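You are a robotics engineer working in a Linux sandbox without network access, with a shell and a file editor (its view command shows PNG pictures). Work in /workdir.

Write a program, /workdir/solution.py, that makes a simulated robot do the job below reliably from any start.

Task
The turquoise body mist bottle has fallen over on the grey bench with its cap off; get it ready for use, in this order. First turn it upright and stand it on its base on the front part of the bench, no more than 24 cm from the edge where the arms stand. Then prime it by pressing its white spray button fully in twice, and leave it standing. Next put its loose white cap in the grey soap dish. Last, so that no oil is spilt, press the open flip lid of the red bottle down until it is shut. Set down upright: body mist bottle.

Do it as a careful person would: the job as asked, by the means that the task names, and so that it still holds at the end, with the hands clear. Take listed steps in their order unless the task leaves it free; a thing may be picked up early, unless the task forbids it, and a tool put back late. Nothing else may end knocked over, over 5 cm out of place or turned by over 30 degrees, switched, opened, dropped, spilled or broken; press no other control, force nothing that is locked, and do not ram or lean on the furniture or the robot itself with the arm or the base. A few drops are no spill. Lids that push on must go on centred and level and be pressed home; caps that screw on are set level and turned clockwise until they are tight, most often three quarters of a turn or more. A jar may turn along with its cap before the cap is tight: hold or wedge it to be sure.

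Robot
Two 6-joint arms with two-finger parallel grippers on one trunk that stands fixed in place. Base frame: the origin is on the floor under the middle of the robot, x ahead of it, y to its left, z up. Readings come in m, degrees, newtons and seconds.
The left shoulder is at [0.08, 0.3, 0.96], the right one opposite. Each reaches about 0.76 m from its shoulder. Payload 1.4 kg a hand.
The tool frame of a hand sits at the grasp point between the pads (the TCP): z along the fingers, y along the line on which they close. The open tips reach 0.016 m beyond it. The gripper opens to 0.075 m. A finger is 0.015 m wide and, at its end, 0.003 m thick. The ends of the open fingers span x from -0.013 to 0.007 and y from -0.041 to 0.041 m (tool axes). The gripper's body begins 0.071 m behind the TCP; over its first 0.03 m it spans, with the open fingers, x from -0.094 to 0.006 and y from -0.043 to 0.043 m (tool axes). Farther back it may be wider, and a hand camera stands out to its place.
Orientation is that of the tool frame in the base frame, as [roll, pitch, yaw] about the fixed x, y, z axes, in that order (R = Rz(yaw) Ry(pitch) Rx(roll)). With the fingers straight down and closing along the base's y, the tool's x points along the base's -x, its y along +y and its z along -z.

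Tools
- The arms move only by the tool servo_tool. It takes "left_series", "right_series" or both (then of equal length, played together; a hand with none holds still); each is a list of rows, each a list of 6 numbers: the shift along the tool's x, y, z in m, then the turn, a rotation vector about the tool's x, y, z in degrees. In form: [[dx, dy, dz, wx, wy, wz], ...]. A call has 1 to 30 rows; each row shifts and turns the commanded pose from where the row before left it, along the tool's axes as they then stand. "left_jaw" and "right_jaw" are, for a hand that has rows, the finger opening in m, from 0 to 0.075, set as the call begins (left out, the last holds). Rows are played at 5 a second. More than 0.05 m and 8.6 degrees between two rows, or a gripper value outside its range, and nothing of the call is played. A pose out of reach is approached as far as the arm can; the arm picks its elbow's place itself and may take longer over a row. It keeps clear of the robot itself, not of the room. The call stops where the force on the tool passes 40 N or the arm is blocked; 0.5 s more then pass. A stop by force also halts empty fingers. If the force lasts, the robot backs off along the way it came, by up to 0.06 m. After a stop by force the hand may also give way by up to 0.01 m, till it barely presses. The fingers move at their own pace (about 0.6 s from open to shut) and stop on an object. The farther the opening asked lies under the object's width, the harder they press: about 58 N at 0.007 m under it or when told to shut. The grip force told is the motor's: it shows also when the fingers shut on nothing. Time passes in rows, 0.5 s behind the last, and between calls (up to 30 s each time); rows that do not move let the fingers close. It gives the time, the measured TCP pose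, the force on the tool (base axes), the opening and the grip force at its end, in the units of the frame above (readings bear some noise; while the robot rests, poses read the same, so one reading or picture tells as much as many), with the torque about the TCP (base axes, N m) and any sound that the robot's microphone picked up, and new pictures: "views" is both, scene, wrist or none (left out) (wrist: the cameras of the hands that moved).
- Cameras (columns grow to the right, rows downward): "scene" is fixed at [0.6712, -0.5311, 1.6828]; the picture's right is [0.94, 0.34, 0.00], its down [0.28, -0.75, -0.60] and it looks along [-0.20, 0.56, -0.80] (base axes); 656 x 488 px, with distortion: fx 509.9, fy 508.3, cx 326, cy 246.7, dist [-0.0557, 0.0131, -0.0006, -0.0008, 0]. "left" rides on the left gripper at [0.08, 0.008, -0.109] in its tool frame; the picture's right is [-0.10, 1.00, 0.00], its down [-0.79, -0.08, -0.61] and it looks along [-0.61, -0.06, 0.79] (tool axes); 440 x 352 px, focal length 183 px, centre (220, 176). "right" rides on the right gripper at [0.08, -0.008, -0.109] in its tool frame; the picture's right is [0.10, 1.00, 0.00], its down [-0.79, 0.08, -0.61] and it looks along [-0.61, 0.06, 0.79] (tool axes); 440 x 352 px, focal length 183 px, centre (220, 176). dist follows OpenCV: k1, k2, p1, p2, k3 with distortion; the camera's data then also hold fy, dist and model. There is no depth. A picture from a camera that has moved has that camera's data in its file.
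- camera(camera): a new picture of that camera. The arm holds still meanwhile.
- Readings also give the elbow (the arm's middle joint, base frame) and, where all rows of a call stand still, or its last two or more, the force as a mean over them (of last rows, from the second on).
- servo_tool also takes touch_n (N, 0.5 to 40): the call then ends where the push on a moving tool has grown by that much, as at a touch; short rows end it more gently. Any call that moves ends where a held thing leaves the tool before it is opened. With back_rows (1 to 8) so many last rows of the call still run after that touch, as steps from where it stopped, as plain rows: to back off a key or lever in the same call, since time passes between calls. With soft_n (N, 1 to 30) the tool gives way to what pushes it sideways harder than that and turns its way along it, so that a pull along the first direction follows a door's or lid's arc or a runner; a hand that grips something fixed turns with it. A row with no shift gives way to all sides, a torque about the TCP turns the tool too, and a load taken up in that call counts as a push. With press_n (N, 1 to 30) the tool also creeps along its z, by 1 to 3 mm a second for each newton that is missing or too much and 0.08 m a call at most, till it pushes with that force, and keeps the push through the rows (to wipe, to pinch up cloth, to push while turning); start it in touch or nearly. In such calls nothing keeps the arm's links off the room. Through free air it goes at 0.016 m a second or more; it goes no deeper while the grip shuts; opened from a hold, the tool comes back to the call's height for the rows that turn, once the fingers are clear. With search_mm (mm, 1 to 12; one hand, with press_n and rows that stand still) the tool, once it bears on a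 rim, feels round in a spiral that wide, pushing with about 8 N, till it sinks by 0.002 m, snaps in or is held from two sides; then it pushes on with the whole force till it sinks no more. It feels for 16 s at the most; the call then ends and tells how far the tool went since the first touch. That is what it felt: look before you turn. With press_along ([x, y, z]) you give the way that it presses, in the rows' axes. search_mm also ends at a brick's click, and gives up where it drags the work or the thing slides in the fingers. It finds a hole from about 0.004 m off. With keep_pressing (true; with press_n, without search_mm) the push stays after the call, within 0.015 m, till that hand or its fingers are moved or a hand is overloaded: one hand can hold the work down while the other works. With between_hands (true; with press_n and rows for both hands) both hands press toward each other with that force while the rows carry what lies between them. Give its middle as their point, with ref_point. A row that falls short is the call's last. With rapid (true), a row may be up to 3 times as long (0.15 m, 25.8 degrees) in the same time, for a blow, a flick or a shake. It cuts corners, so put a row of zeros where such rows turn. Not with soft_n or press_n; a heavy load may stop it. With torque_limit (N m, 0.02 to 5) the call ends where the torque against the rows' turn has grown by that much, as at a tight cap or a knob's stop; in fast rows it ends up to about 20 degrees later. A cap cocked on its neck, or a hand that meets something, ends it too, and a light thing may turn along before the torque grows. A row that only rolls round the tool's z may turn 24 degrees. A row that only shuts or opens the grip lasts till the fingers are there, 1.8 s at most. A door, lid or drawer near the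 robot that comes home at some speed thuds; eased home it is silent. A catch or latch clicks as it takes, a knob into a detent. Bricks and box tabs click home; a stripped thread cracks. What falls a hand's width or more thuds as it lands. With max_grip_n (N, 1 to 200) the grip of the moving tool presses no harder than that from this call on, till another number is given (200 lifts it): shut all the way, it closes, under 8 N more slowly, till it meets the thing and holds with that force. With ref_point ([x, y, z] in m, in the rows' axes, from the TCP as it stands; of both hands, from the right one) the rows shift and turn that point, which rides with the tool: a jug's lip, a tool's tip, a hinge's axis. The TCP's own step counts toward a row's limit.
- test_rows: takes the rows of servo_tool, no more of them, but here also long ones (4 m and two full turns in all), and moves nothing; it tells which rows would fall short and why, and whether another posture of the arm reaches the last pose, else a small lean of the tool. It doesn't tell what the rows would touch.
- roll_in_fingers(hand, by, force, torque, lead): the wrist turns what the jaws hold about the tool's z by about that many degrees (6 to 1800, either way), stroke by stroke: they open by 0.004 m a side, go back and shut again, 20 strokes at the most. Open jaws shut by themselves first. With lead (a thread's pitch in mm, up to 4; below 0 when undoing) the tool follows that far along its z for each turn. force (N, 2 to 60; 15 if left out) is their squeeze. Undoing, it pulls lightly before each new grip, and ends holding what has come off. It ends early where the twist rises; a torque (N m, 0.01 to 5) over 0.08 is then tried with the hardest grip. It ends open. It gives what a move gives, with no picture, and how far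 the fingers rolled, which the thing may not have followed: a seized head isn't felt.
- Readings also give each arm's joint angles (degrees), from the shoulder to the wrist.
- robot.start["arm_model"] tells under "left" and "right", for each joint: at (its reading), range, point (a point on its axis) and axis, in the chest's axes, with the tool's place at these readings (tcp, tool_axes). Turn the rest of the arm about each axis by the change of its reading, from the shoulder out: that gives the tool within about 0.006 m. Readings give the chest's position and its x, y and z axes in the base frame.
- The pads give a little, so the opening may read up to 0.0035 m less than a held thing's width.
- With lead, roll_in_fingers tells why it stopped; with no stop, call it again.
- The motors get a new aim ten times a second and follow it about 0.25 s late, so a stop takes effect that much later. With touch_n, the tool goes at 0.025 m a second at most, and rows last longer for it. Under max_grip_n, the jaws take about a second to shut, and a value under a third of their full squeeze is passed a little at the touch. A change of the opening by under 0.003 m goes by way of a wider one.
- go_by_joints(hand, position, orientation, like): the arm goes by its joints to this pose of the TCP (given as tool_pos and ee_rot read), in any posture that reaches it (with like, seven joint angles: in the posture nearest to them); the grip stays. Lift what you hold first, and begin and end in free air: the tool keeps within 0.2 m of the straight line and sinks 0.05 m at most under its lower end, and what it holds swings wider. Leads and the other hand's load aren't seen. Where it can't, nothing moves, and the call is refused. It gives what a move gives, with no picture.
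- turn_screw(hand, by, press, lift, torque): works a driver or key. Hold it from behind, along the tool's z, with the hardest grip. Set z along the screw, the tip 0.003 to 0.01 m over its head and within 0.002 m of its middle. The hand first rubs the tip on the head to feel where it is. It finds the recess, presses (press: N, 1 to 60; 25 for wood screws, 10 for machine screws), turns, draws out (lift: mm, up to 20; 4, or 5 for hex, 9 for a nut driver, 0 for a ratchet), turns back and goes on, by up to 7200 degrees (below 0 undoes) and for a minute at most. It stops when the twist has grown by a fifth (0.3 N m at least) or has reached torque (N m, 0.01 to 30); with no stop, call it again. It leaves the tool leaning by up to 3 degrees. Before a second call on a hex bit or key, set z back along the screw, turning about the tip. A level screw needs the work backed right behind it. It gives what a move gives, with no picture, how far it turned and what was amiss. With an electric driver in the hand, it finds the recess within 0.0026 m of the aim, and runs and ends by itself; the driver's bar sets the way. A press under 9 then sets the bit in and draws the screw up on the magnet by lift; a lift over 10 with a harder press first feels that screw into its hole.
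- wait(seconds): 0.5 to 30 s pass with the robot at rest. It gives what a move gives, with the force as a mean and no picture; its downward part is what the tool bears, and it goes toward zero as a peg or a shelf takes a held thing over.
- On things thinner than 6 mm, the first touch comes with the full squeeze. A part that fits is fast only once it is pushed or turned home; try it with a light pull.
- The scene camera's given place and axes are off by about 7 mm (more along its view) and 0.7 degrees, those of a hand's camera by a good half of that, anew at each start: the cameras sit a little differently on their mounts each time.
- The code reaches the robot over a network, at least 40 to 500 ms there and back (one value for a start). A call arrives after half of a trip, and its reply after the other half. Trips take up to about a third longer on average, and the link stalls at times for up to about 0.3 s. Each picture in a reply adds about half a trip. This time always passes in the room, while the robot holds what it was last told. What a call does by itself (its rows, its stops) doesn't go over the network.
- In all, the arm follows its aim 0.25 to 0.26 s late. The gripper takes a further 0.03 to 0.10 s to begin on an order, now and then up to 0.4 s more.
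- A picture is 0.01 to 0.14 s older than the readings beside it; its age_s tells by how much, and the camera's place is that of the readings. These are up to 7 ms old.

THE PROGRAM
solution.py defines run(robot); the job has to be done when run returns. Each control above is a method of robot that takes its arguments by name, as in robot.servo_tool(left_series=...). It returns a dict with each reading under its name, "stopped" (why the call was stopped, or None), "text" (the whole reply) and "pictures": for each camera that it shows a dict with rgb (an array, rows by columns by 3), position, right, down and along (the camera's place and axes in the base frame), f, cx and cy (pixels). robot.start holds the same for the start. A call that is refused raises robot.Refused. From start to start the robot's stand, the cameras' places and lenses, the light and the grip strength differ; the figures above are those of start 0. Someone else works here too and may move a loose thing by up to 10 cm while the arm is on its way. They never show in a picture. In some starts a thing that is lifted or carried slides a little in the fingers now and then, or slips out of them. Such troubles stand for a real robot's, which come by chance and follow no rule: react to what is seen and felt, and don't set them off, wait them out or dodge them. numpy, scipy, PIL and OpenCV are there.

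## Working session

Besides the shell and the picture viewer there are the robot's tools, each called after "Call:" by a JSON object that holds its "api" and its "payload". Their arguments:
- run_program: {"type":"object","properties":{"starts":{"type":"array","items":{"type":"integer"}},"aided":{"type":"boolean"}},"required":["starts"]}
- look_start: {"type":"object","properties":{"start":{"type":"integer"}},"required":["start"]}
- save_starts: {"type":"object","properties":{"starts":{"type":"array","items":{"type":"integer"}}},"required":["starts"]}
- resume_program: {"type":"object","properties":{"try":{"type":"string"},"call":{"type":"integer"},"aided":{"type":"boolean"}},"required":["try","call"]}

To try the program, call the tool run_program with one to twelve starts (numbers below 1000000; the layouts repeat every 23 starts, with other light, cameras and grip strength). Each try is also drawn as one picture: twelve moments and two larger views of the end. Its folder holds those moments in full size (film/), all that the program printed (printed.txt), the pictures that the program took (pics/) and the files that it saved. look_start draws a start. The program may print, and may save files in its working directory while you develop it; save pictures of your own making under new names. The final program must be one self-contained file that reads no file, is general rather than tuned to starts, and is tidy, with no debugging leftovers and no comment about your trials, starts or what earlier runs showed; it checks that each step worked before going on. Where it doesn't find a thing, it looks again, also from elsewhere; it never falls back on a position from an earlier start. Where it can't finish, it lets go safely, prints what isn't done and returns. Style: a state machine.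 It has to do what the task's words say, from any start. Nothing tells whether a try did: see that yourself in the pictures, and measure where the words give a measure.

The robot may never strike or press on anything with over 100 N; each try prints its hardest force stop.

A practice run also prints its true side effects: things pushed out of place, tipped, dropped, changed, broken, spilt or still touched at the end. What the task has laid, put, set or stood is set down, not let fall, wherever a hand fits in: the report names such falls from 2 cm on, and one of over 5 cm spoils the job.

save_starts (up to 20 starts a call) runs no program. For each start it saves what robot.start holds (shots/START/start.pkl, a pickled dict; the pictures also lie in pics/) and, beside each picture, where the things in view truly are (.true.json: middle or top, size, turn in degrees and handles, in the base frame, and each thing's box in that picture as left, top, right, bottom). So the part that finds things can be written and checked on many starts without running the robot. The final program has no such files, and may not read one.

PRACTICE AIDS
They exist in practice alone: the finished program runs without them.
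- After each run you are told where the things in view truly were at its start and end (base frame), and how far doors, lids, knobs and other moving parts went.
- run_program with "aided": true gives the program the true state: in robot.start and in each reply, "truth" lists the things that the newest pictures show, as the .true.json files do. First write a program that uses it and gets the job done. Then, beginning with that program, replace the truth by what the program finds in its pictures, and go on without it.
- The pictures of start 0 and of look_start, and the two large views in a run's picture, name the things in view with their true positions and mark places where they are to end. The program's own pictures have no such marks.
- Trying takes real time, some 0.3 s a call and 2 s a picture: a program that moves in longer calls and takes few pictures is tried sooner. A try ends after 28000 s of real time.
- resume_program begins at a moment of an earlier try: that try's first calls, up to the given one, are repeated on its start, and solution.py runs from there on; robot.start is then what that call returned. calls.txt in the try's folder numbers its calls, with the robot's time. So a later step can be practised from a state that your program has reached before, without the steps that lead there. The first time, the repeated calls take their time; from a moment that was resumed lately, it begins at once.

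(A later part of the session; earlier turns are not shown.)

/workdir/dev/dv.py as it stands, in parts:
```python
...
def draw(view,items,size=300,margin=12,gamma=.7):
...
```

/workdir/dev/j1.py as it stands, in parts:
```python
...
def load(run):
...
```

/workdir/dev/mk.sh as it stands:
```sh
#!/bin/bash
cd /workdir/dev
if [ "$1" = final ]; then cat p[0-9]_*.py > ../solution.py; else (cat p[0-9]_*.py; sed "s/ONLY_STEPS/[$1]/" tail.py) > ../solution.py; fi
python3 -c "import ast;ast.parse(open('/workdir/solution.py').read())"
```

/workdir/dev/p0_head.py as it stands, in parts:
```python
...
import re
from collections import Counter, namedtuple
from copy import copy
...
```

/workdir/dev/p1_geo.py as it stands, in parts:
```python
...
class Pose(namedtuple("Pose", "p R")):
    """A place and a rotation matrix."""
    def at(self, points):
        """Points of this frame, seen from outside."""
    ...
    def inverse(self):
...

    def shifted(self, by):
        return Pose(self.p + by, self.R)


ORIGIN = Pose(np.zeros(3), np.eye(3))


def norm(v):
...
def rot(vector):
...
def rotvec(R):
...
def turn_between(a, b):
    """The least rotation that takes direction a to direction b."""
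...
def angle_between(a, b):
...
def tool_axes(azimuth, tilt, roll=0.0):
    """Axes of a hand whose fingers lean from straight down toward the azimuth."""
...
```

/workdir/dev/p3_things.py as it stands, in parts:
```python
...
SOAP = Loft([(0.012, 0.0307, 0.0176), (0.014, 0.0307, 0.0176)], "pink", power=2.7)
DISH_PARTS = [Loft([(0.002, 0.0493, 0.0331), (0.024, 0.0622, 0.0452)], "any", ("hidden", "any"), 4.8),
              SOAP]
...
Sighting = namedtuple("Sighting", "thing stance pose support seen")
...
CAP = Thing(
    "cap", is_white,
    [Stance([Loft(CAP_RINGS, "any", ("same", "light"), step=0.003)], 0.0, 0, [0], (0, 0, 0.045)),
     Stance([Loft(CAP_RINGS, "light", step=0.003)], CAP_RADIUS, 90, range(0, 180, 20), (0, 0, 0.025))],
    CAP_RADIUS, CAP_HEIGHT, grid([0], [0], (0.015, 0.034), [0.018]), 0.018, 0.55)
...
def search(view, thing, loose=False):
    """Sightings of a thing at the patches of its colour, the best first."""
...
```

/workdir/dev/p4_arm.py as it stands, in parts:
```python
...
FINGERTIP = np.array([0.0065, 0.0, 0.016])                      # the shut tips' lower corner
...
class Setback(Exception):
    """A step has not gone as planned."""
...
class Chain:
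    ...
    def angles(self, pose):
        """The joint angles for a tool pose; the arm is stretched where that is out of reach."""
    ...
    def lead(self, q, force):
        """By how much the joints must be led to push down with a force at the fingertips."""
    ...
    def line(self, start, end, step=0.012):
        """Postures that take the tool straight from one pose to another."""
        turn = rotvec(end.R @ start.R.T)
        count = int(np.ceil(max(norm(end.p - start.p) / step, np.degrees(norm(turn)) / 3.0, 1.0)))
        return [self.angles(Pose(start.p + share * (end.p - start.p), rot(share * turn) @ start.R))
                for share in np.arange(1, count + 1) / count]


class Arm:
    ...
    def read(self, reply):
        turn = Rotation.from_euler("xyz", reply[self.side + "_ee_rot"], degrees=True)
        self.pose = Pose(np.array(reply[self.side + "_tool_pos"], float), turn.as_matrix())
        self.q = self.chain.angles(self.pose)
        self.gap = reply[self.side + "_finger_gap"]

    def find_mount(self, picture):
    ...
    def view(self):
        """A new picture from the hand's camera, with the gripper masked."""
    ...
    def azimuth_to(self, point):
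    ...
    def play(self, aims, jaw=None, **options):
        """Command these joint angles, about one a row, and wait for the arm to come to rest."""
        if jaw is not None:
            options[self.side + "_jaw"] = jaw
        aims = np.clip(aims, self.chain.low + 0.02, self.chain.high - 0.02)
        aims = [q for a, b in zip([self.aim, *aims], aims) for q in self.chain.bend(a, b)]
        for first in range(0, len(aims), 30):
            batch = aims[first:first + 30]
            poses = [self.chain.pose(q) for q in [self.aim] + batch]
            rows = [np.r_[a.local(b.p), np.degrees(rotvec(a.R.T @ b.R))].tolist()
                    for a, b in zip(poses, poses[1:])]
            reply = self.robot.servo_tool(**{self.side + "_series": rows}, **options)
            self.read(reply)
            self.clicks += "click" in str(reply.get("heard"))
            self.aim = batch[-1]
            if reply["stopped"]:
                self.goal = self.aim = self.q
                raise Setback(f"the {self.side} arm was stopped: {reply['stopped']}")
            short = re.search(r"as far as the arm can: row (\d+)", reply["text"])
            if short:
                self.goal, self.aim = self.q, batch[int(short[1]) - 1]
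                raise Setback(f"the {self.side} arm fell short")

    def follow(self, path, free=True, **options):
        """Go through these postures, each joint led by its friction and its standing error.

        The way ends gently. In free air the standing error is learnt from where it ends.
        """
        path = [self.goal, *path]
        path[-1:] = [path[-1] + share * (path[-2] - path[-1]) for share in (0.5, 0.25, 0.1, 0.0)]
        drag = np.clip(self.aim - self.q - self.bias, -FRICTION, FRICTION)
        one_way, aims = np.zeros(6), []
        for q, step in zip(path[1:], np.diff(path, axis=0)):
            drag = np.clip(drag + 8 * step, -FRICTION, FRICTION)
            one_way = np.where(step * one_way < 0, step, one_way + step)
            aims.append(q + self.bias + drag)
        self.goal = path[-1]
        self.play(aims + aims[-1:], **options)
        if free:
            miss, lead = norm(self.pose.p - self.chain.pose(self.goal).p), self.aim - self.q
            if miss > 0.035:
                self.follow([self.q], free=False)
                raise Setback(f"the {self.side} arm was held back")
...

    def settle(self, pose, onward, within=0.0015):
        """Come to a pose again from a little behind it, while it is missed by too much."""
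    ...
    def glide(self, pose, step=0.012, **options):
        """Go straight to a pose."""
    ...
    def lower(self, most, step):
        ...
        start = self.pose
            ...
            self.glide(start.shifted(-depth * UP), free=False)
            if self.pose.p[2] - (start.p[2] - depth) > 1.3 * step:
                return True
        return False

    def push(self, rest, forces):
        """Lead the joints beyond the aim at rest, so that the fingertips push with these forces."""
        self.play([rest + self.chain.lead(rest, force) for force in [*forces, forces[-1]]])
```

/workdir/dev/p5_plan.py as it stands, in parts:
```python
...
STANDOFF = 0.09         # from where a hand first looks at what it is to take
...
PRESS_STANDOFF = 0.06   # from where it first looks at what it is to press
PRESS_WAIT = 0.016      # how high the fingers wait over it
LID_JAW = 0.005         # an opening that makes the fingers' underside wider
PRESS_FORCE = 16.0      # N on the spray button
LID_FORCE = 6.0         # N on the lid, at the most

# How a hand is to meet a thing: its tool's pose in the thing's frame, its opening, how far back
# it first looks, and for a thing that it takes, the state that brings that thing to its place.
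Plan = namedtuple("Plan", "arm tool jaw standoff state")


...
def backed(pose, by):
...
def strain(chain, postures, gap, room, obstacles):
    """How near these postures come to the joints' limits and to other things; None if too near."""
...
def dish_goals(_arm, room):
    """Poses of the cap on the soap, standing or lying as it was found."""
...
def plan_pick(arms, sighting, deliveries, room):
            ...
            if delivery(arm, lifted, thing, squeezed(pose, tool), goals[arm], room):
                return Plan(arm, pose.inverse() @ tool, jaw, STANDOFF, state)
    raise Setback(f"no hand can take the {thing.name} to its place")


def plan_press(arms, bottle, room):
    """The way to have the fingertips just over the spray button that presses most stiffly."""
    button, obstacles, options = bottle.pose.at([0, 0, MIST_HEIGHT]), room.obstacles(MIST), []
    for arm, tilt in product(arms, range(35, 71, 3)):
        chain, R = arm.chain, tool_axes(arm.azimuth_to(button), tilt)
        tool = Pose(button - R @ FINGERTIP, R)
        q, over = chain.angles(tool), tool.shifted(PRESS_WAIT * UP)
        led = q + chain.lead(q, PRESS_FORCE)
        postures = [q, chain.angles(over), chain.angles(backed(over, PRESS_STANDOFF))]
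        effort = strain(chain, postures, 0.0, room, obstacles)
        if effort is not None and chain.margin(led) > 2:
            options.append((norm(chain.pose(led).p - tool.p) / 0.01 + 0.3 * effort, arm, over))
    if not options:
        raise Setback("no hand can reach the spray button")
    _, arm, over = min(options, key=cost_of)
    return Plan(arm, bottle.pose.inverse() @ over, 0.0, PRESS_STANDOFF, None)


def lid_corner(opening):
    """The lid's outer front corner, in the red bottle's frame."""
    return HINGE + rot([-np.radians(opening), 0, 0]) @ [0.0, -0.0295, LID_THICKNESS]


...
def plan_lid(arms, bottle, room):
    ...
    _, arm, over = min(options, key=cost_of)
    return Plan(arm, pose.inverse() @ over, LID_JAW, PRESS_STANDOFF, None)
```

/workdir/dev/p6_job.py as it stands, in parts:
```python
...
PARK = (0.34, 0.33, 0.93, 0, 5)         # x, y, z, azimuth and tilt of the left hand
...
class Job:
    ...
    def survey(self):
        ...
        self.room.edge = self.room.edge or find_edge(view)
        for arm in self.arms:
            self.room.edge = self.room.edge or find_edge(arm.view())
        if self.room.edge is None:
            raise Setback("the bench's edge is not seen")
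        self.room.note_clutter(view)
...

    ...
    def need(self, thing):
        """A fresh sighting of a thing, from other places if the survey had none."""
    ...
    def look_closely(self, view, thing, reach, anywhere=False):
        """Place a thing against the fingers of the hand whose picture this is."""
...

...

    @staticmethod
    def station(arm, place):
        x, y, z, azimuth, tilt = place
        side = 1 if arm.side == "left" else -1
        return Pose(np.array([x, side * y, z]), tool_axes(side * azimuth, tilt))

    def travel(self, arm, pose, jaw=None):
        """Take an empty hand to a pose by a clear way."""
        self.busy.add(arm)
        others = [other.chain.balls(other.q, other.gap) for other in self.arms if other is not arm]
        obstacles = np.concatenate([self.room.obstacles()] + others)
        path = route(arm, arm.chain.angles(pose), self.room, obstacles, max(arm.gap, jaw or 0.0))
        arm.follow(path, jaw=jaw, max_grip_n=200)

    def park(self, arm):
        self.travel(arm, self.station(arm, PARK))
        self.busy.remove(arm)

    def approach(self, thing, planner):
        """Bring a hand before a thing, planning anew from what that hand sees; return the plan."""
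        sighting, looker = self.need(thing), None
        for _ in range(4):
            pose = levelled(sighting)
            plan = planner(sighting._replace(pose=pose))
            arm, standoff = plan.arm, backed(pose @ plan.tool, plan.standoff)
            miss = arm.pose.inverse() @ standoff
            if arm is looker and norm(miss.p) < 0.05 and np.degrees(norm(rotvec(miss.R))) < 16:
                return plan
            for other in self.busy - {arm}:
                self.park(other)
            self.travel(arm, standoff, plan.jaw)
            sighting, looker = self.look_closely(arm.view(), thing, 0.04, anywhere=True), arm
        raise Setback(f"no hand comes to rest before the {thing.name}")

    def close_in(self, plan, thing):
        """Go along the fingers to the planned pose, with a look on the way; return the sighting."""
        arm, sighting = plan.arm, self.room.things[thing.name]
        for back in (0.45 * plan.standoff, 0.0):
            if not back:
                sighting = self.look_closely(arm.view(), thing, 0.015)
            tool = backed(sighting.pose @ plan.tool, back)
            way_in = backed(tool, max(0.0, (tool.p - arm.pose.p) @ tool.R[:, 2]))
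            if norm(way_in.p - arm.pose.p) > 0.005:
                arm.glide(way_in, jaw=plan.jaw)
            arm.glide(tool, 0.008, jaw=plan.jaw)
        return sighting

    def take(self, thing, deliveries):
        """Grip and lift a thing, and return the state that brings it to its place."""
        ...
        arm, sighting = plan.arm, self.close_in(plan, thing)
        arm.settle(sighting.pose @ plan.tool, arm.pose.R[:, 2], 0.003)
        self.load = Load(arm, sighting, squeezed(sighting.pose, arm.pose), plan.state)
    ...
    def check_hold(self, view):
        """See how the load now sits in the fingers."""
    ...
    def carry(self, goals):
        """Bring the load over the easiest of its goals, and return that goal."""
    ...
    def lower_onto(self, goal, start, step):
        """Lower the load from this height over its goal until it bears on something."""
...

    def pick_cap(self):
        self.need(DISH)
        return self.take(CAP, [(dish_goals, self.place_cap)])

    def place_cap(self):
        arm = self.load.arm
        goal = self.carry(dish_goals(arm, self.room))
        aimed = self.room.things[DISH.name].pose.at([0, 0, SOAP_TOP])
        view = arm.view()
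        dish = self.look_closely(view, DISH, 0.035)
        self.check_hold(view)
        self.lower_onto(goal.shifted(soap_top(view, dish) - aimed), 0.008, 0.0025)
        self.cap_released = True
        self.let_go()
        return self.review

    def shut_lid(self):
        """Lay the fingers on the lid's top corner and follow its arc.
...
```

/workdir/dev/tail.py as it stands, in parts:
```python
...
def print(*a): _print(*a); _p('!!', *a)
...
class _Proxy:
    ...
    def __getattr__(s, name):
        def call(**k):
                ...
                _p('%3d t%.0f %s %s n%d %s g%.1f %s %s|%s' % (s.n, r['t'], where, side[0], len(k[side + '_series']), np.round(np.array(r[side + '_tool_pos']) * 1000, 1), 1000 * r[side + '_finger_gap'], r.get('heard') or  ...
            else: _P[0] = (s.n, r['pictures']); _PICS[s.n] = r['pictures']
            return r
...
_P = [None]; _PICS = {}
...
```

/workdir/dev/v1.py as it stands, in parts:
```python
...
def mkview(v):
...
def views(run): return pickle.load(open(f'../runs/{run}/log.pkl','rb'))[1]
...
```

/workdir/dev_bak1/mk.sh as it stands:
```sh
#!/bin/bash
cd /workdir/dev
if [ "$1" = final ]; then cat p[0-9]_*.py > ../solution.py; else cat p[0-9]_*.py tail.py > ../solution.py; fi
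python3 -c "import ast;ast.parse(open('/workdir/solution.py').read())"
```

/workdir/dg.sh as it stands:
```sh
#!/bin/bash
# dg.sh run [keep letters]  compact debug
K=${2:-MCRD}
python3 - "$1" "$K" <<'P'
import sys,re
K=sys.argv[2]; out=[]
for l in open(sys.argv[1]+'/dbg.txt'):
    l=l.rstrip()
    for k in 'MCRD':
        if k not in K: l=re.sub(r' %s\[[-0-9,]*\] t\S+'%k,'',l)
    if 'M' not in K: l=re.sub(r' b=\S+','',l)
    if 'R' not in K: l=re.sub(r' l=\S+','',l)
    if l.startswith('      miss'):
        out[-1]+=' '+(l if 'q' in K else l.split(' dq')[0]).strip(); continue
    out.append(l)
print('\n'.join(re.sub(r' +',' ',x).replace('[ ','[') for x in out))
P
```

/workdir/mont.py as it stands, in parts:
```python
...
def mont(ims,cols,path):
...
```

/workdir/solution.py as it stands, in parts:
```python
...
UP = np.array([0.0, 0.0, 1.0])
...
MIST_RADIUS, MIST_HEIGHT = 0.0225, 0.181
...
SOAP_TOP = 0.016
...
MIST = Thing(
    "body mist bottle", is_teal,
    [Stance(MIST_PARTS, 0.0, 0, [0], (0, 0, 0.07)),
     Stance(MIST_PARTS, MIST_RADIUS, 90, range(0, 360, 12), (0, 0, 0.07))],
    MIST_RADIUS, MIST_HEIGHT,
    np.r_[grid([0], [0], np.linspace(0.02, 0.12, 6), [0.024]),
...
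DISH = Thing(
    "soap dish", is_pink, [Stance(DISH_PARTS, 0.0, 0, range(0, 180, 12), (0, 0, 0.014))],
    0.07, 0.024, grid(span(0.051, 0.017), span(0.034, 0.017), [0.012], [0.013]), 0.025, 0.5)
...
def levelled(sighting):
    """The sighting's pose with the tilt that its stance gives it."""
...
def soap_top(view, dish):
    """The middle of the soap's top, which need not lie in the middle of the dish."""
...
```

```bash
cd /workdir/dev; python3 - <<'E'
def sub(f,a,b,n=1):
    s=open(f).read(); assert s.count(a)>=1,(f,a); open(f,'w').write(s.replace(a,b) if n==0 else s.replace(a,b,n))
sub('p1_geo.py','''    def shifted(self, by):
        return Pose(self.p + by, self.R)
''','''    def shifted(self, by):
        return Pose(self.p + by, self.R)

    def toward(self, other, share):
        turn = rot(share * rotvec(other.R @ self.R.T))
        return Pose(self.p + share * (other.p - self.p), turn @ self.R)
''')
sub('p4_arm.py','''        return [self.angles(Pose(start.p + share * (end.p - start.p), rot(share * turn) @ start.R))
                for share in np.arange(1, count + 1) / count]
''','''        return [self.angles(start.toward(end, share)) for share in np.arange(1, count + 1) / count]
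''')
f='p5_plan.py'
sub(f,'''# How a hand is to meet a thing: its tool's pose in the thing's frame, its opening, how far back
# it first looks, and for a thing that it takes, the state that brings that thing to its place.
Plan = namedtuple("Plan", "arm tool jaw standoff state")
''','''# How a hand is to meet a thing: its tool's poses in the thing's frame, at first and at last, its
# opening, and for a thing that it takes, the state that brings that thing to its place.
Plan = namedtuple("Plan", "arm standoff tool jaw state")


def plan_of(arm, pose, standoff, tool, jaw, state=None):
    return Plan(arm, pose.inverse() @ standoff, pose.inverse() @ tool, jaw, state)


def aimed(plan, sighting, share):
    """The tool's pose at this share of the way from its standoff to the thing as it is now seen."""
    pose = Pose(np.zeros(3), levelled(sighting).R)
    pose = pose.shifted(sighting.pose.at(plan.tool.p) - pose.at(plan.tool.p))
    return pose @ plan.standoff.toward(plan.tool, share)
''')
sub(f,'return Plan(arm, pose.inverse() @ tool, jaw, STANDOFF, state)','return plan_of(arm, pose, backed(tool, STANDOFF), tool, jaw, state)')
s=open(f).read()
a=s.index('def plan_press'); b=s.index('def lid_corner')
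s=s[:a]+'''def plan_press(arms, bottle, room):
    """The way to have the fingertips just over the spray button that presses most stiffly."""
    button, obstacles, options = bottle.pose.at([0, 0, MIST_HEIGHT]), room.obstacles(MIST), []
    for arm, tilt in product(arms, range(28, 66)):
        chain, azimuth = arm.chain, arm.azimuth_to(button)
        R = tool_axes(azimuth, tilt)
        tool = Pose(button - R @ FINGERTIP, R)
        q, over = chain.angles(tool), tool.shifted(PRESS_WAIT * UP)
        standoff = backed(Pose(over.p, tool_axes(azimuth, tilt + 9)), PRESS_STANDOFF)
        led = q + chain.lead(q, PRESS_FORCE)
        postures = [q, chain.angles(over), chain.angles(standoff)]
        effort = strain(chain, postures, 0.0, room, obstacles)
        if effort is not None and min(map(chain.margin, postures + [led])) > 10:
            softness = norm(chain.pose(led).p - tool.p) / 0.01
            options.append((softness + 0.3 * effort, arm, standoff, over))
    if not options:
        raise Setback("no hand can reach the spray button")
    _, arm, standoff, over = min(options, key=cost_of)
    return plan_of(arm, bottle.pose, standoff, over, 0.0)


'''+s[b:]
open(f,'w').write(s)
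sub(f,'return Plan(arm, pose.inverse() @ over, LID_JAW, PRESS_STANDOFF, None)','return plan_of(arm, pose, backed(over, PRESS_STANDOFF), over, LID_JAW)')
f='p6_job.py'
s=open(f).read()
a=s.index('    def approach('); b=s.index('    def take(')
s=s[:a]+'''    def approach(self, thing, planner):
        """Bring a hand before a thing, planning anew from what that hand sees; return the plan."""
        sighting, looker = self.need(thing), None
        for _ in range(4):
            plan = planner(sighting._replace(pose=levelled(sighting)))
            arm, standoff = plan.arm, aimed(plan, sighting, 0.0)
            miss = arm.pose.inverse() @ standoff
            if arm is looker and norm(miss.p) < 0.05 and np.degrees(norm(rotvec(miss.R))) < 16:
                return plan
            for other in self.busy - {arm}:
                self.park(other)
            self.travel(arm, standoff, plan.jaw)
            sighting, looker = self.look_closely(arm.view(), thing, 0.04, anywhere=True), arm
        raise Setback(f"no hand comes to rest before the {thing.name}")

    def close_in(self, plan, thing):
        """Go from the standoff to the planned pose, with a look on the way; return the sighting."""
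        arm, sighting = plan.arm, self.room.things[thing.name]
        for start, end in ((0.1, 0.55), (0.55, 1.0)):
            if end == 1.0:
                sighting = self.look_closely(arm.view(), thing, 0.015)
            if norm(aimed(plan, sighting, start).p - arm.pose.p) > 0.012 * (1.1 - start):
                arm.glide(aimed(plan, sighting, start), jaw=plan.jaw)
            arm.glide(aimed(plan, sighting, end), 0.008, jaw=plan.jaw)
        return sighting

'''+s[b:]
open(f,'w').write(s)
sub(f,'arm.settle(sighting.pose @ plan.tool, arm.pose.R[:, 2], 0.003)','arm.settle(aimed(plan, sighting, 1.0), arm.pose.R[:, 2], 0.003)')
sub(f,'''        aimed = self.room.things[DISH.name].pose.at([0, 0, SOAP_TOP])
''','''        expected = self.room.things[DISH.name].pose.at([0, 0, SOAP_TOP])
''')
sub(f,'soap_top(view, dish) - aimed','soap_top(view, dish) - expected')
E
./mk.sh 0,1; cat x_press.py >> ../solution.py
```

```text
(no output)
```

Call:
{"api": "run_program", "payload": {"starts": [1], "aided": true}}

```text
start 1: the program ran to its end; ended at 295 s after 146 calls; force stops 0; side effects: none; picture: runs/017_start1/film.png
truly, at the start (base frame, m): body mist bottle middle [0.599, 0.23, 0.872], turned -90.0 degrees; bench front top [0.648, 0.0, 0.85], turned -180.0 degrees; body mist spray button middle [0.506, 0.23, 0.872], slid to -0.0 (shut 0.0, open 0.005); spray cap middle [0.62, -0.11, 0.874], turned -180.0 degrees; soap dish middle [0.72, -0.2, 0.862], turned -180.0 degrees; hair oil flip lid middle [0.72, 0.003, 1.031], turned to 60.0 degrees (shut 0.0, open 150.0); soap sliver middle [0.72, -0.2, 0.863], turned -174.0 degrees; hair oil bottle middle [0.72, -0.01, 0.932], turned 0.0 degrees
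truly, at the end (base frame, m): body mist bottle middle [0.606, 0.358, 0.931], turned 29.0 degrees; bench front top [0.648, 0.0, 0.85], turned -180.0 degrees; body mist spray button middle [0.606, 0.358, 1.024], slid to -0.0 (shut 0.0, open 0.005); spray cap middle [0.62, -0.11, 0.874], turned -180.0 degrees; soap dish middle [0.72, -0.2, 0.862], turned -180.0 degrees; hair oil flip lid middle [0.72, 0.003, 1.031], turned to 60.0 degrees (shut 0.0, open 150.0); soap sliver middle [0.72, -0.2, 0.863], turned -174.0 degrees
truly, parts that move: body mist spray button slides from 0 (shut) to 5 (open) mm: -0 at the start, -0 to 5 on the way, -0 at the end; hair oil flip lid turns from 0 (shut) to 150 (open) degrees: 60 at the start, 60 to 60 on the way, 60 at the end; top bench drawer slides from 0 (shut) to 475 (open) mm: -0 at the start, -0 to -0 on the way, -0 at the end; second bench drawer slides from 0 (shut) to 475 (open) mm: 0 at the start, 0 to 0 on the way, 0 at the end
The job is done.
```

```bash
cd /workdir; python3 - <<'E'
import re,glob
f=sorted(glob.glob('runs/*_start1'))[-1]+'/dbg.txt'; o='';b=''
for l in open(f):
    m=re.search(r' b=(\S+)',l)
    if m: b=m[1]; t=re.search(r'M\[\S+ t(\S+)',l)[1]
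    if l.startswith('   F'): o+=' | '+l.strip()+' b'+b+' t'+t
    elif 'STOP' in l or 'PATTERN' in l or 'SYNC' in l or '!!' in l: o+='\n'+l.strip()
    elif 'stopped' in l: o+='\n'+l.strip()[:110]
print(re.sub(' +',' ',o))
E
```

```text
SYNC moved [ 0.7 0.6 -0.6] 83.1
PATTERN 3 1 1.0 | F11 lag 71 mm 14.6 deg [3.4 2.3 8.9] b0.0033 t0 | F12 lag 77 mm 15.8 deg [3.6 2.9 9.4] b0.0041 t0 | F13 lag 83 mm 17.0 deg [ 4.1 2.9 10. ] b0.004 t0 | F14 lag 89 mm 18.3 deg [ 4.5 3. 10.8] b0.0045 t1 | F15 lag 96 mm 19.8 deg [ 4.5 3.7 11.6] b0.005 t0 | F16 lag 102 mm 21.5 deg [ 5.3 3.2 13. ] b0.005 t0 | F17 lag 109 mm 22.7 deg [ 5.4 4. 13.3] b0.005 t0
49 t105 _prime l n4 [ 610.6 359.2 1050. ] g0.0 stopped in row 4 (left hand): the arm was blocked (hand on so
STOP at 18.0
SYNC moved [0.4 0.2 0.4] 107.9
PATTERN 3 1 2.0 | F12 lag 75 mm 15.4 deg [3.8 2.6 9.1] b0.0041 t0 | F14 lag 87 mm 17.8 deg [ 4.2 3.6 10. ] b0.0049 t0
61 t128 _prime l n4 [ 610.6 359.1 1050.1] g0.0 stopped in row 4 (left hand): the arm was blocked (hand on so
STOP at 16.0
SYNC moved [ 0.3 0.1 -1. ] 131.3
PATTERN 2 0 1.0 | F11 lag 68 mm 14.1 deg [3.6 2.2 8.4] b0.003 t0 | F12 lag 74 mm 15.3 deg [3.9 2.5 8.9] b0.0034 t0 | F13 lag 80 mm 16.5 deg [4.2 2.8 9.5] b0.0037 t0 | F14 lag 85 mm 17.8 deg [ 4.5 2.8 10.5] b0.0048 t0 | F15 lag 91 mm 19.0 deg [ 4.8 3.3 10.9] b0.005 t0 | F16 lag 98 mm 20.5 deg [ 5.2 3.5 11.8] b0.005 t0
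75 t149 _prime l n2 [ 613.5 359.1 1051.9] g0.0 stopped in row 2 (left hand): the arm was blocked (hand on so
STOP at 17.0
SYNC moved [ 0.8 0.6 -2.4] 151.6
PATTERN 1 0 2.0 | F12 lag 71 mm 14.8 deg [4. 2.2 8.6] b0.0035 t0 | F14 lag 83 mm 17.2 deg [3.9 4.1 9.3] b0.0049 t0 | F16 lag 95 mm 20.3 deg [ 5.5 2.5 12.2] b0.005 t0 | F18 lag 107 mm 22.7 deg [ 5.9 3.9 12.9] b0.005 t0
89 t172 _prime l n1 [ 617.5 360.4 1052.9] g0.0 stopped in row 1 (left hand): the arm was blocked (hand on so
STOP at 20.0
SYNC moved [ 0.6 0.9 -2.5] 175.1
PATTERN 3 6 2.0 | F12 lag 72 mm 14.9 deg [4. 2.5 8.4] b0.0035 t0 | F14 lag 83 mm 17.3 deg [4.5 3.3 9.5] b0.0044 t0 | F16 lag 95 mm 20.2 deg [ 5.9 2.2 12.1] b0.005 t0
99 t192 _prime l n9 [ 613.2 359.6 1050.3] g0.0 stopped in row 9 (left hand): the arm was blocked (hand on so
STOP at 18.0
SYNC moved [1.6 0.6 0.3] 194.1
PATTERN 3 1 1.0 | F11 lag 63 mm 13.3 deg [3.5 1.9 7.9] b0.0031 t0 | F12 lag 68 mm 14.2 deg [3.8 2.4 8. ] b0.0033 t1 | F13 lag 74 mm 15.1 deg [3.6 3.7 7.9] b0.0038 t1 | F14 lag 79 mm 16.5 deg [4.1 3.5 8.9] b0.0043 t1 | F15 lag 85 mm 18.0 deg [4.3 3.7 9.9] b0.005 t0 | F16 lag 91 mm 19.4 deg [ 4.8 3.7 10.8] b0.005 t0 | F17 lag 97 mm 20.5 deg [ 5.3 3.8 11.4] b0.005 t0 | F18 lag 103 mm 21.9 deg [ 5.6 4.1 12.2] b0.005 t0 | F19 lag 108 mm 23.4 deg [ 6.2 3.9 13.3] b0.005 t0
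117 t222 _prime l n4 [ 612. 359.6 1051.7] g0.0 stopped in row 4 (left hand): the arm was blocked (hand on s
STOP at 20.0
!! The job is done.
```

```bash
cd /workdir; ./dg.sh runs/014_start0 C | cut -c1-190 | grep -v "search \(red\|body\)" | sed 's/pick_cap\/take/pk/; s/place_cap/pl/' | awk '/ pk/{f=1} /shut_lid/{f=0} f'; ./dg.sh runs/014_start1 C | cut -c1-190 | grep -v "search \(red\|body\)" | sed 's/pick_cap\/take/pk/; s/place_cap/pl/' | awk '/ pk/{f=1} /shut_lid/{f=0} f'; ./dg.sh runs/014_start0 M | grep press_b | cut -c1-120
```

```text
 57 t125 pk/approach/travel r n18 [506.3 -183.6 939.9] g64.0 | C[570,-160,874] t0 miss [0.3 -1.1 -1. ]
 track cap st0 sup0.65 seen1.00 p[570. -159. 841.] tilt0.5 az0 err[0.1 0.7 -8.4]
 59 t127 pk/close_in/glide r n5 [501.6 -177.5 935.6] g64.0 | C[570,-160,874] t0 miss [1.2 0.4 0.8]
 60 t130 pk/close_in/glide r n11 [538.7 -168.2 900.3] g64.0 | C[570,-160,874] t0 miss [-1.5 -1. 0.1]
 track cap st0 sup0.72 seen1.00 p[578. -160. 842.] tilt1.1 az0 err[7.3 -0.1 -7. ]
 62 t132 pk/close_in/glide r n5 [543. -168.4 904. ] g64.0 | C[570,-160,874] t0 miss [0.5 0.8 -0.5]
 63 t134 pk/close_in/glide r n10 [576.3 -160.5 875.3] g64.0 | C[570,-160,874] t0 miss [-0.8 -0.5 -0.2]
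 64 t138 pk/grip r n6 [578.6 -159.9 876.6] g32.0 | C[569,-158,875] t0
 65 t141 pk/glide r n8 [578.7 -158.9 897.5] g32.0 | C[569,-156,895] t1 miss [0.1 1. -4.1]
 66 t144 pl/carry r n15 [675.4 -250.3 928.3] g32.0 | C[666,-247,926] t0 miss [-0.1 -0.7 2.4]
 track soap dish st0 sup0.50 seen0.96 p[680. -255. 840.] tilt1.7 az3 err[10.6 -4.6 -10.5]
 search soap dish st0 sup0.42 seen1.00 p[943. 239. 849.] tilt3.4 az23 err[273.2 489.9 -1.5]
 held cap st0 sup0.80 seen0.58 p[670. -251. 895.] tilt2.9 az-10 err[5.1 -3.6 -6.3]
 slid [4.6 0.3 -5.4] swung 4.0
 68 t148 pl/lower_onto/glide r n10 [683.1 -252.6 899.3] g32.0 | C[674,-249,897] t3 miss [0.2 1. 2.4]
 69 t151 pl/lower_onto/settle r n12 [682.8 -252.6 897.7] g32.0 | C[674,-252,895] t4 miss [-0.1 1. 0.8]
 70 t153 pl/lower_onto/lower/glide r n5 [682.9 -253.1 897.1] g32.0 | C[674,-251,894] t4 miss [0.1 -0.5 1.9]
 71 t155 pl/lower_onto/lower/glide r n5 [683.6 -252.9 895.5] g32.0 | C[675,-251,893] t4 miss [0.8 -0.3 2.8]
 72 t156 pl/lower_onto/lower/glide r n5 [683.2 -252.9 893.5] g32.0 | C[674,-251,891] t4 miss [0.4 -0.3 3.3]
 73 t158 pl/let_go/grip r n6 [683.2 -253.3 893.3] g65.0 | C[684,-253,889] t6
 74 t162 pl/let_go/draw_back r n13 [636.4 -257.7 935.6] g65.0 | C[684,-253,889] t6 miss [2.2 0.4 -1.9]
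 75 t166 review/park/travel r n20 [339.3 -330.8 929.9] g65.0 | C[684,-253,889] t6 miss [-0.7 -0.8 -0.1]
 search soap dish st0 sup0.49 seen1.00 p[673. -255. 849.] tilt0.2 az0 err[2.8 -5.1 -1. ]
 search cap st0 sup0.66 seen1.00 p[688. -254. 851.] tilt0.3 az0 err[4. -0.6 -13.8]
 97 t211 pk/approach/travel r n20 [542.7 -129.9 940.1] g63.9 | C[620,-110,874] t0 miss [1.8 -2.1 -1.3]
 track cap st0 sup0.71 seen1.00 p[623. -103. 865.] tilt4.3 az-0 err[1.5 6.6 15.5]
 99 t214 pk/close_in/glide r n6 [550.7 -129.8 946.6] g63.9 | C[620,-110,874] t0 miss [0.1 -2.2 -4.9]
100 t217 pk/close_in/glide r n11 [591.2 -115.8 925. ] g63.9 | C[620,-110,874] t0 miss [1.4 -1.6 3.3]
 track cap st0 sup0.73 seen1.00 p[624. -106. 864.] tilt4.0 az-0 err[1.9 3.8 14.3]
102 t219 pk/close_in/glide r n10 [622. -107. 898.4] g63.9 | C[620,-110,874] t0 miss [0.7 -0.6 1.7]
103 t224 pk/grip r n6 [622.5 -107. 898. ] g32.1 | C[620,-110,875] t0
104 t226 pk/glide r n8 [622.7 -107. 917.6] g32.1 | C[619,-111,893] t1 miss [0.2 -0. -5.4]
105 t230 pl/carry r n17 [722.4 -196.2 958.3] g32.1 | C[717,-197,933] t1 miss [1.3 -0. 10.7]
 track soap dish st0 sup0.49 seen0.84 p[729. -200. 863.] tilt2.4 az4 err[8.2 -0.1 12.8]
 search soap dish st0 sup0.28 seen0.99 p[750. -193. 854.] tilt0.8 az0 err[30.3 6.8 3.6]
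 held cap st0 sup0.87 seen0.59 p[721. -197. 922.] tilt4.8 az-10 err[1.8 -0.1 13.9]
 slid [3.3 -0.3 -2.5] swung 0.1
107 t234 pl/lower_onto/glide r n10 [729.7 -200.1 920.6] g32.1 | C[724,-201,896] t0 miss [-0.3 -0.8 -2. ]
108 t237 pl/lower_onto/settle r n12 [729.9 -199. 917.4] g32.1 | C[724,-202,892] t0 miss [-0.1 0.3 -5.2]
109 t240 pl/lower_onto/settle r n12 [729.8 -199. 916.3] g32.1 | C[724,-203,890] t0 miss [-0.2 0.3 -6.3]
110 t243 pl/lower_onto/settle r n12 [729.5 -199.5 922.6] g32.1 | C[724,-203,897] t0 miss [-0.5 -0.2 0. ]
111 t244 pl/lower_onto/lower/glide r n5 [728.6 -201.4 915.9] g32.1 | C[723,-203,890] t0 miss [-0.9 -1.9 -4.2]
112 t246 pl/lower_onto/lower/glide r n5 [728.3 -200.1 916.9] g32.1 | C[723,-203,891] t0 miss [-1.2 -0.6 -0.7]
113 t248 pl/lower_onto/lower/glide r n5 [729.2 -199.6 917.1] g32.1 | C[724,-203,892] t0 miss [-0.3 -0.1 2. ]
114 t249 pl/lower_onto/lower/glide r n5 [729.8 -199.3 915.6] g32.1 | C[725,-203,890] t0 miss [0.3 0.2 3. ]
115 t251 pl/lower_onto/lower/glide r n5 [731. -199.5 915.8] g32.1 | C[726,-202,890] t1 miss [1.5 -0. 5.7]
116 t253 pl/let_go/grip r n6 [729.7 -199.4 914.9] g63.9 | C[729,-206,889] t10
117 t256 pl/let_go/draw_back r n13 [679.6 -208.7 956.4] g63.9 | C[729,-206,889] t10 miss [-1.5 -1.4 -2.8]
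118 t262 review/park/travel r n27 [337.3 -330.1 929.4] g63.9 | C[729,-206,889] t10 miss [-2.7 -0.1 -0.6]
 search soap dish st0 sup0.53 seen1.00 p[710. -195. 851.] tilt0.1 az-1 err[-9.8 5.3 0.7]
 search cap st0 sup0.59 seen1.00 p[712. -194. 850.] tilt0.1 az0 err[-17.2 11.9 -14.1]
 39 t89 prime/press_button/push l n4 [559.2 333.8 1046.4] g0.0 | M[557,332,931] t0 b=0.001
 40 t90 prime/press_button/push l n4 [557.4 333.3 1043.4] g0.0 click | M[556,332,931] t0 b=0.0027
 41 t92 prime/press_button/push l n4 [557.4 332.5 1040.3] g0.0 | M[557,332,931] t0 b=0.005
 42 t93 prime/press_button/push l n4 [557.2 332.9 1039.5] g0.0 | M[557,332,931] t0 b=0.005
 43 t95 prime/press_button l n4 [560.5 334.4 1049.1] g0.0 | M[558,332,931] t0 b=-0.0
 49 t106 prime/press_button/push l n4 [557.8 332.8 1047. ] g0.0 | M[557,332,931] t0 b=0.0002
 50 t107 prime/press_button/push l n4 [557.5 332.3 1043.2] g0.0 click | M[557,332,931] t0 b=0.0027
 51 t109 prime/press_button/push l n4 [556.7 332.6 1040.4] g0.0 | M[557,332,931] t0 b=0.0047
 52 t110 prime/press_button/push l n4 [556.6 332.3 1039.4] g0.0 | M[557,332,931] t0 b=0.005
 53 t112 prime/press_button l n4 [559.5 333.2 1048.7] g0.0 | M[557,332,931] t0 b=-0.0
```

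```bash
cd /workdir/dev; cat > t4.py <<'E'
from v1 import *
ims=[]
for run in sys.argv[1:]:
    V=views(run)
    for v in V:
        if v['thing']==DISH.name and v['tag']=='track':
            w=mkview(v); pose=Pose(*v['pose']); d=Sighting(DISH,DISH.stances[0],pose,0,0)
            h=[u for u in V if u['n']==v['n'] and u['tag']=='held']
            top=soap_top(w,d); T=v['truth']
            print(run,v['n'],'soap-dish',((top-pose.at([0,0,SOAP_TOP]))*1000).round(1),'true soap-cap',(np.array(T['soap sliver']['centre'])-T['spray cap']['centre']).round(4), 'seen',h and (top-[0,0,.003]-Pose(*h[0]['pose']).at([0,0,.0245])).round(4))
            it=[(DISH_PARTS,pose)]+[(CAP.stances[u['stance']].parts,Pose(*u['pose'])) for u in h]
            ims+=[draw(w,it,size=420,margin=15),draw(w,[([SOAP],pose.shifted(top-pose.at([0,0,SOAP_TOP])))],size=420,margin=25)]
mont(ims,4,'../tmp/a.png')
E
python3 t4.py 014_start0 014_start1; python3 -c "
import json
for t in json.load(open('/workdir/shots/0/pics/000_scene.true.json'))['things']:
    if 'soap' in t['name'] or 'cap' in t['name']: print(t)"
```

```text
014_start0 67 soap-dish [-1.1  0.5 -0. ] true soap-cap [ 0.004 -0.003 -0.063] seen [ 0.0085 -0.0035 -0.0672]
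014_start1 106 soap-dish [-0.2  0.  -0. ] true soap-cap [ 0.003 -0.003 -0.07 ] seen [ 0.0091 -0.003  -0.0711]
{'name': 'spray cap', 'centre': [0.57, -0.16, 0.874], 'size': [0.033, 0.032, 0.049], 'yaw': -180.0, 'tilt': 0, 'foot_top_z': [0.85, 0.899], 'box': [335, 335, 356, 364]}
{'name': 'soap dish', 'centre': [0.67, -0.25, 0.862], 'size': [0.125, 0.09, 0.024], 'yaw': -180.0, 'tilt': 0, 'foot_top_z': [0.85, 0.874], 'box': [344, 385, 428, 455]}
{'name': 'soap sliver', 'centre': [0.67, -0.25, 0.863], 'size': [0.062, 0.034, 0.006], 'yaw': -174.0, 'tilt': 0, 'foot_top_z': [0.859, 0.866], 'box': [366, 408, 405, 432]}
```

View /workdir/tmp/a.png

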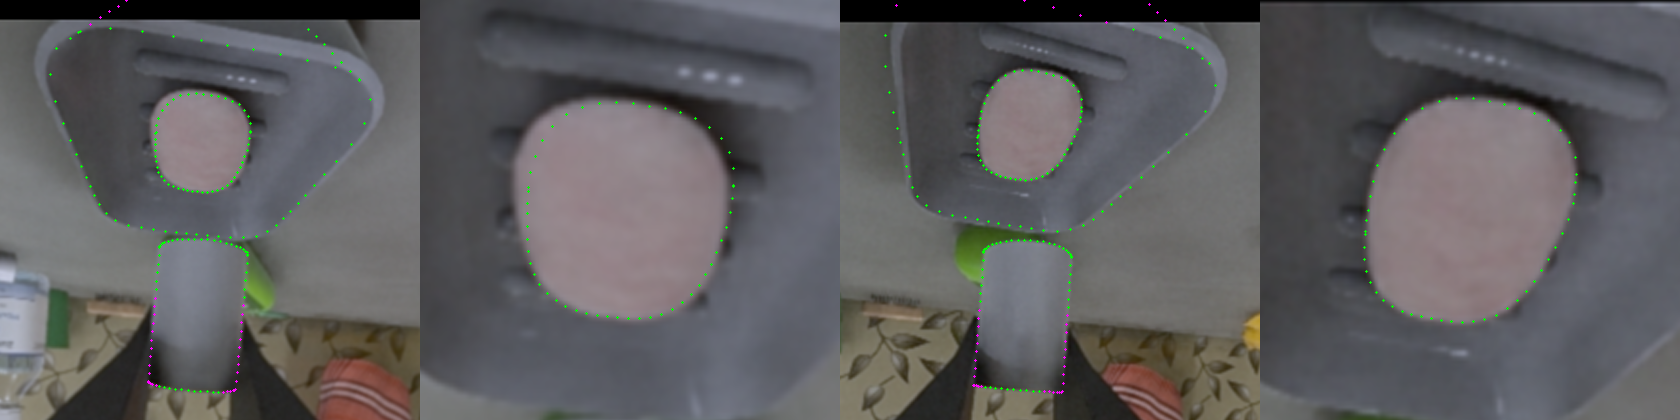

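```bash
cd /workdir/dev; python3 - <<'E'
def sub(f,a,b,n=1):
    s=open(f).read(); assert s.count(a)>=1,(f,a); open(f,'w').write(s.replace(a,b) if n==0 else s.replace(a,b,n))
sub('p0_head.py','import re\nfrom collections','from collections')
f='p4_arm.py'
s=open(f).read()
a=s.index('            if reply["stopped"]:'); b=s.index('    def follow(')
s=s[:a]+'''            if reply["stopped"] or "out of reach" in reply["text"]:
                self.anchor()
                raise Setback(f"the {self.side} arm was stopped: {reply['stopped'] or 'out of reach'}")

    def anchor(self):
        """Command the pose that the arm has, so that later rows start from a known one."""
        self.goal = self.aim = self.q
        turn = Rotation.from_matrix(self.pose.R).as_euler("xyz", degrees=True)
        self.read(self.robot.go_by_joints(hand=self.side, position=self.pose.p.tolist(),
                                          orientation=turn.tolist(), like=self.posture))

'''+s[b:]
open(f,'w').write(s)
sub(f,'''        self.gap = reply[self.side + "_finger_gap"]
''','''        self.posture = [float(angle) for angle in reply[self.side + "_joint angles"]]
        self.gap = reply[self.side + "_finger_gap"]
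''')
sub(f,'> 1.3 * step:','> 1.6 * step:')
sub(f,'''        self.play([rest + self.chain.lead(rest, force) for force in [*forces, forces[-1]]])''','''        self.play([rest + self.chain.lead(rest, force) for force in [*forces, forces[-1]]])
        return self.pose.at(FINGERTIP)[2]''')
sub(f,'''"""Lead the joints beyond the aim at rest, so that the fingertips push with these forces."""''','''"""Lead the joints beyond the aim at rest to push with these forces; return the tips' height."""''')
sub('p5_plan.py','PRESS_FORCE = 16.0 ','PRESS_FORCE = 17.5 ')
f='p6_job.py'
s=open(f).read()
a=s.index('    @staticmethod\n    def press_button'); b=s.index('    def pick_cap(')
s=s[:a]+'''    @staticmethod
    def press_button(arm):
        """Press the button under the fingertips until it clicks, then on to the end of its travel.

        The full force rises and falls within one call, since held on it counts as a blocked arm.
        """
        rest, clicks, start = arm.aim, arm.clicks, arm.pose.at(FINGERTIP)[2]
        try:
            heights = []
            for before, force in ((0.0, 6.0), (6.0, 11.0), (11.0, 13.5)):
                if arm.clicks == clicks:
                    heights.append(arm.push(rest, np.linspace(before, force, 4)[1:]))
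                if heights[-1] < start - 0.018:
                    raise Setback("the fingers missed the spray button")
            if arm.clicks == clicks:
                raise Setback("the spray button did not click")
            deepest = arm.push(rest, PRESS_FORCE * np.array([0.7, 0.8, 0.9, 1.0, 1.0, 1.0, 0.88, 0.76]))
            if not 0.004 < start - deepest < 0.02:
                raise Setback("the spray button did not go fully in")
        finally:
            if arm.goal is not arm.aim:
                arm.play([rest])

'''+s[b:]
open(f,'w').write(s)
sub(f,'''        goal = self.carry(dish_goals(arm, self.room))
        expected = self.room.things[DISH.name].pose.at([0, 0, SOAP_TOP])
        view = arm.view()
        dish = self.look_closely(view, DISH, 0.035)
        self.check_hold(view)
        self.lower_onto(goal.shifted(soap_top(view, dish) - expected), 0.008, 0.0025)
''','''        goal = self.carry(dish_goals(arm, self.room))
        expected = self.room.things[DISH.name].pose.at([0, 0, SOAP_TOP])
        view = arm.view()
        goal = goal.shifted(soap_top(view, self.look_closely(view, DISH, 0.035)) - expected)
        self.check_hold(view)
        held = arm.pose @ self.load.hold
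        if angle_between(held.R[:, 2], UP) < 8:
            # The cap stands as it stood on the bench: its seen lean is the error of the hand's readings.
            goal = held.shifted(turn_between(held.R[:, 2], UP) @ (goal.p - held.p))
        self.lower_onto(goal, 0.01, 0.0035)
''')
sub(f,'''        for arm in self.arms:
            arm.glide(self.station(arm, PARK), 0.02)
''','''        for arm in self.arms:
            arm.anchor()
            arm.glide(self.station(arm, PARK), 0.02)
''')
sub('tail.py',"            else: _P[0]","            elif name == 'camera': _P[0]")
E
grep -n "joint angles" ../runs/014_start0/calls.txt | head -2; python3 - <<'E'
import pickle
L,V,st,P=pickle.load(open('/workdir/runs/014_start0/log.pkl','rb')); print([k for k in st if 'joint' in k], [k for k in L[0][4] if 'joint' in k], st['left_joint angles'])
E
```

```text
['left_joint angles', 'right_joint angles'] ['left_joint angles', 'right_joint angles', "left joints allow a turn about the tool's z of"] [0.3, 26.6, 0.0, 93.3, 59.9, 90.3, -0.3]
```

```bash
cd /workdir/dev; python3 - <<'E'
def sub(f,a,b,n=1):
    s=open(f).read(); assert s.count(a)>=1,(f,a); open(f,'w').write(s.replace(a,b) if n==0 else s.replace(a,b,n))
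f='p6_job.py'
sub(f,'''            if arm.goal is not arm.aim:
                arm.play([rest])
''','''            arm.play([rest])
''')
sub(f,'''            heights = []
            for before, force in ((0.0, 6.0), (6.0, 11.0), (11.0, 13.5)):
                if arm.clicks == clicks:
                    heights.append(arm.push(rest, np.linspace(before, force, 4)[1:]))
                if heights[-1] < start - 0.018:
                    raise Setback("the fingers missed the spray button")
            if arm.clicks == clicks:
                raise Setback("the spray button did not click")
''','''            for before, force in ((0.0, 6.0), (6.0, 11.0), (11.0, 13.5)):
                if arm.push(rest, np.linspace(before, force, 4)[1:]) < start - 0.018:
                    raise Setback("the fingers missed the spray button")
                if arm.clicks > clicks:
                    break
            else:
                raise Setback("the spray button did not click")
''')
sub(f,'if not 0.004 < start','if not 0.005 < start')
E
./mk.sh
cat > /workdir/sm.py <<'E'
#!/usr/bin/env python3
"""sm.py NNN : one summary per start of an aided run"""
import sys,glob,pickle,re,numpy as np
for d in sorted(glob.glob('/workdir/runs/%s_*'%sys.argv[1])):
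    L,V,st,P=pickle.load(open(d+'/log.pkl','rb')); o=[]; mt=0; rt=0; b=[]; lid=[]
    for n,where,name,k,r,T in L:
        M=T.get('body mist bottle',{}); R=T.get('hair oil bottle',{})
        if 'prime' in where: mt=max(mt,M.get('tilt',0))
        if 'shut_lid' in where: rt=max(rt,R.get('tilt',0))
        if 'press_button/push' in where: b.append('%.1f%s'%(1000*T.get('body mist spray button',{}).get('now',0),'c' if r.get('heard') else ''))
        if where.endswith('press_button'): b.append('|')
        if name=='servo_tool' and ('shut_lid/trace' in where or 'press_lid' in where or where=='shut_lid/glide'): lid.append('%.0f%s'%(T.get('hair oil flip lid',{}).get('now',-1),'c' if r.get('heard') else ''))
        if where.endswith('let_go/grip'):
            nm='spray cap' if 'cap' in where else 'body mist bottle'; A=prev.get(nm); B=T.get(nm)
            if A and B: o.append('%s rel t%s->t%s d%s'%(nm[:5],A['tilt'],B['tilt'],np.round((np.array(B['centre'])-A['centre'])*1000).astype(int).tolist()))
        prev=T
    C=T.get('spray cap'); D=T.get('soap dish')
    sup=[v['sup'] for v in V if v['tag']=='track']
    print(d[14:],'; '.join(o),'| cap-dish',C and D and np.round((np.array(C['centre'])-D['centre'])*1000).astype(int).tolist(),'| btn',' '.join(b),'mt',mt,'| lid',' '.join(lid),'rt',rt,'| minsup %.2f'%min(sup or [0]))
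E
chmod +x /workdir/sm.py; /workdir/sm.py 014
```

```text
014_start0 body  rel t2->t0 d[2, -1, -1]; spray rel t4->t6 d[10, -2, -2] | cap-dish [14, -3, 27] | btn 1.0 2.7c 5.0 5.0 | 0.2 2.7c 4.7 5.0 | mt 0 | lid 54 52 52 21 -0c -0 rt 2 | minsup 0.20
014_start1 body  rel t1->t0 d[0, 0, 0]; spray rel t1->t10 d[3, -4, -1] | cap-dish [9, -6, 27] | btn 1.1 2.9c 4.6 -0.0 | 1.3 3.6c 5.0 5.0 | 0.5 3.8c -0.0 | 0.9 3.4c 5.0 5.0 | mt 2 | lid 60 50 34 -0c -0 -0 rt 0 | minsup 0.49
014_start2 body  rel t0->t0 d[0, -1, 0] | cap-dish [-100, 90, 12] | btn  mt 0 | lid  rt 0 | minsup 0.63
```

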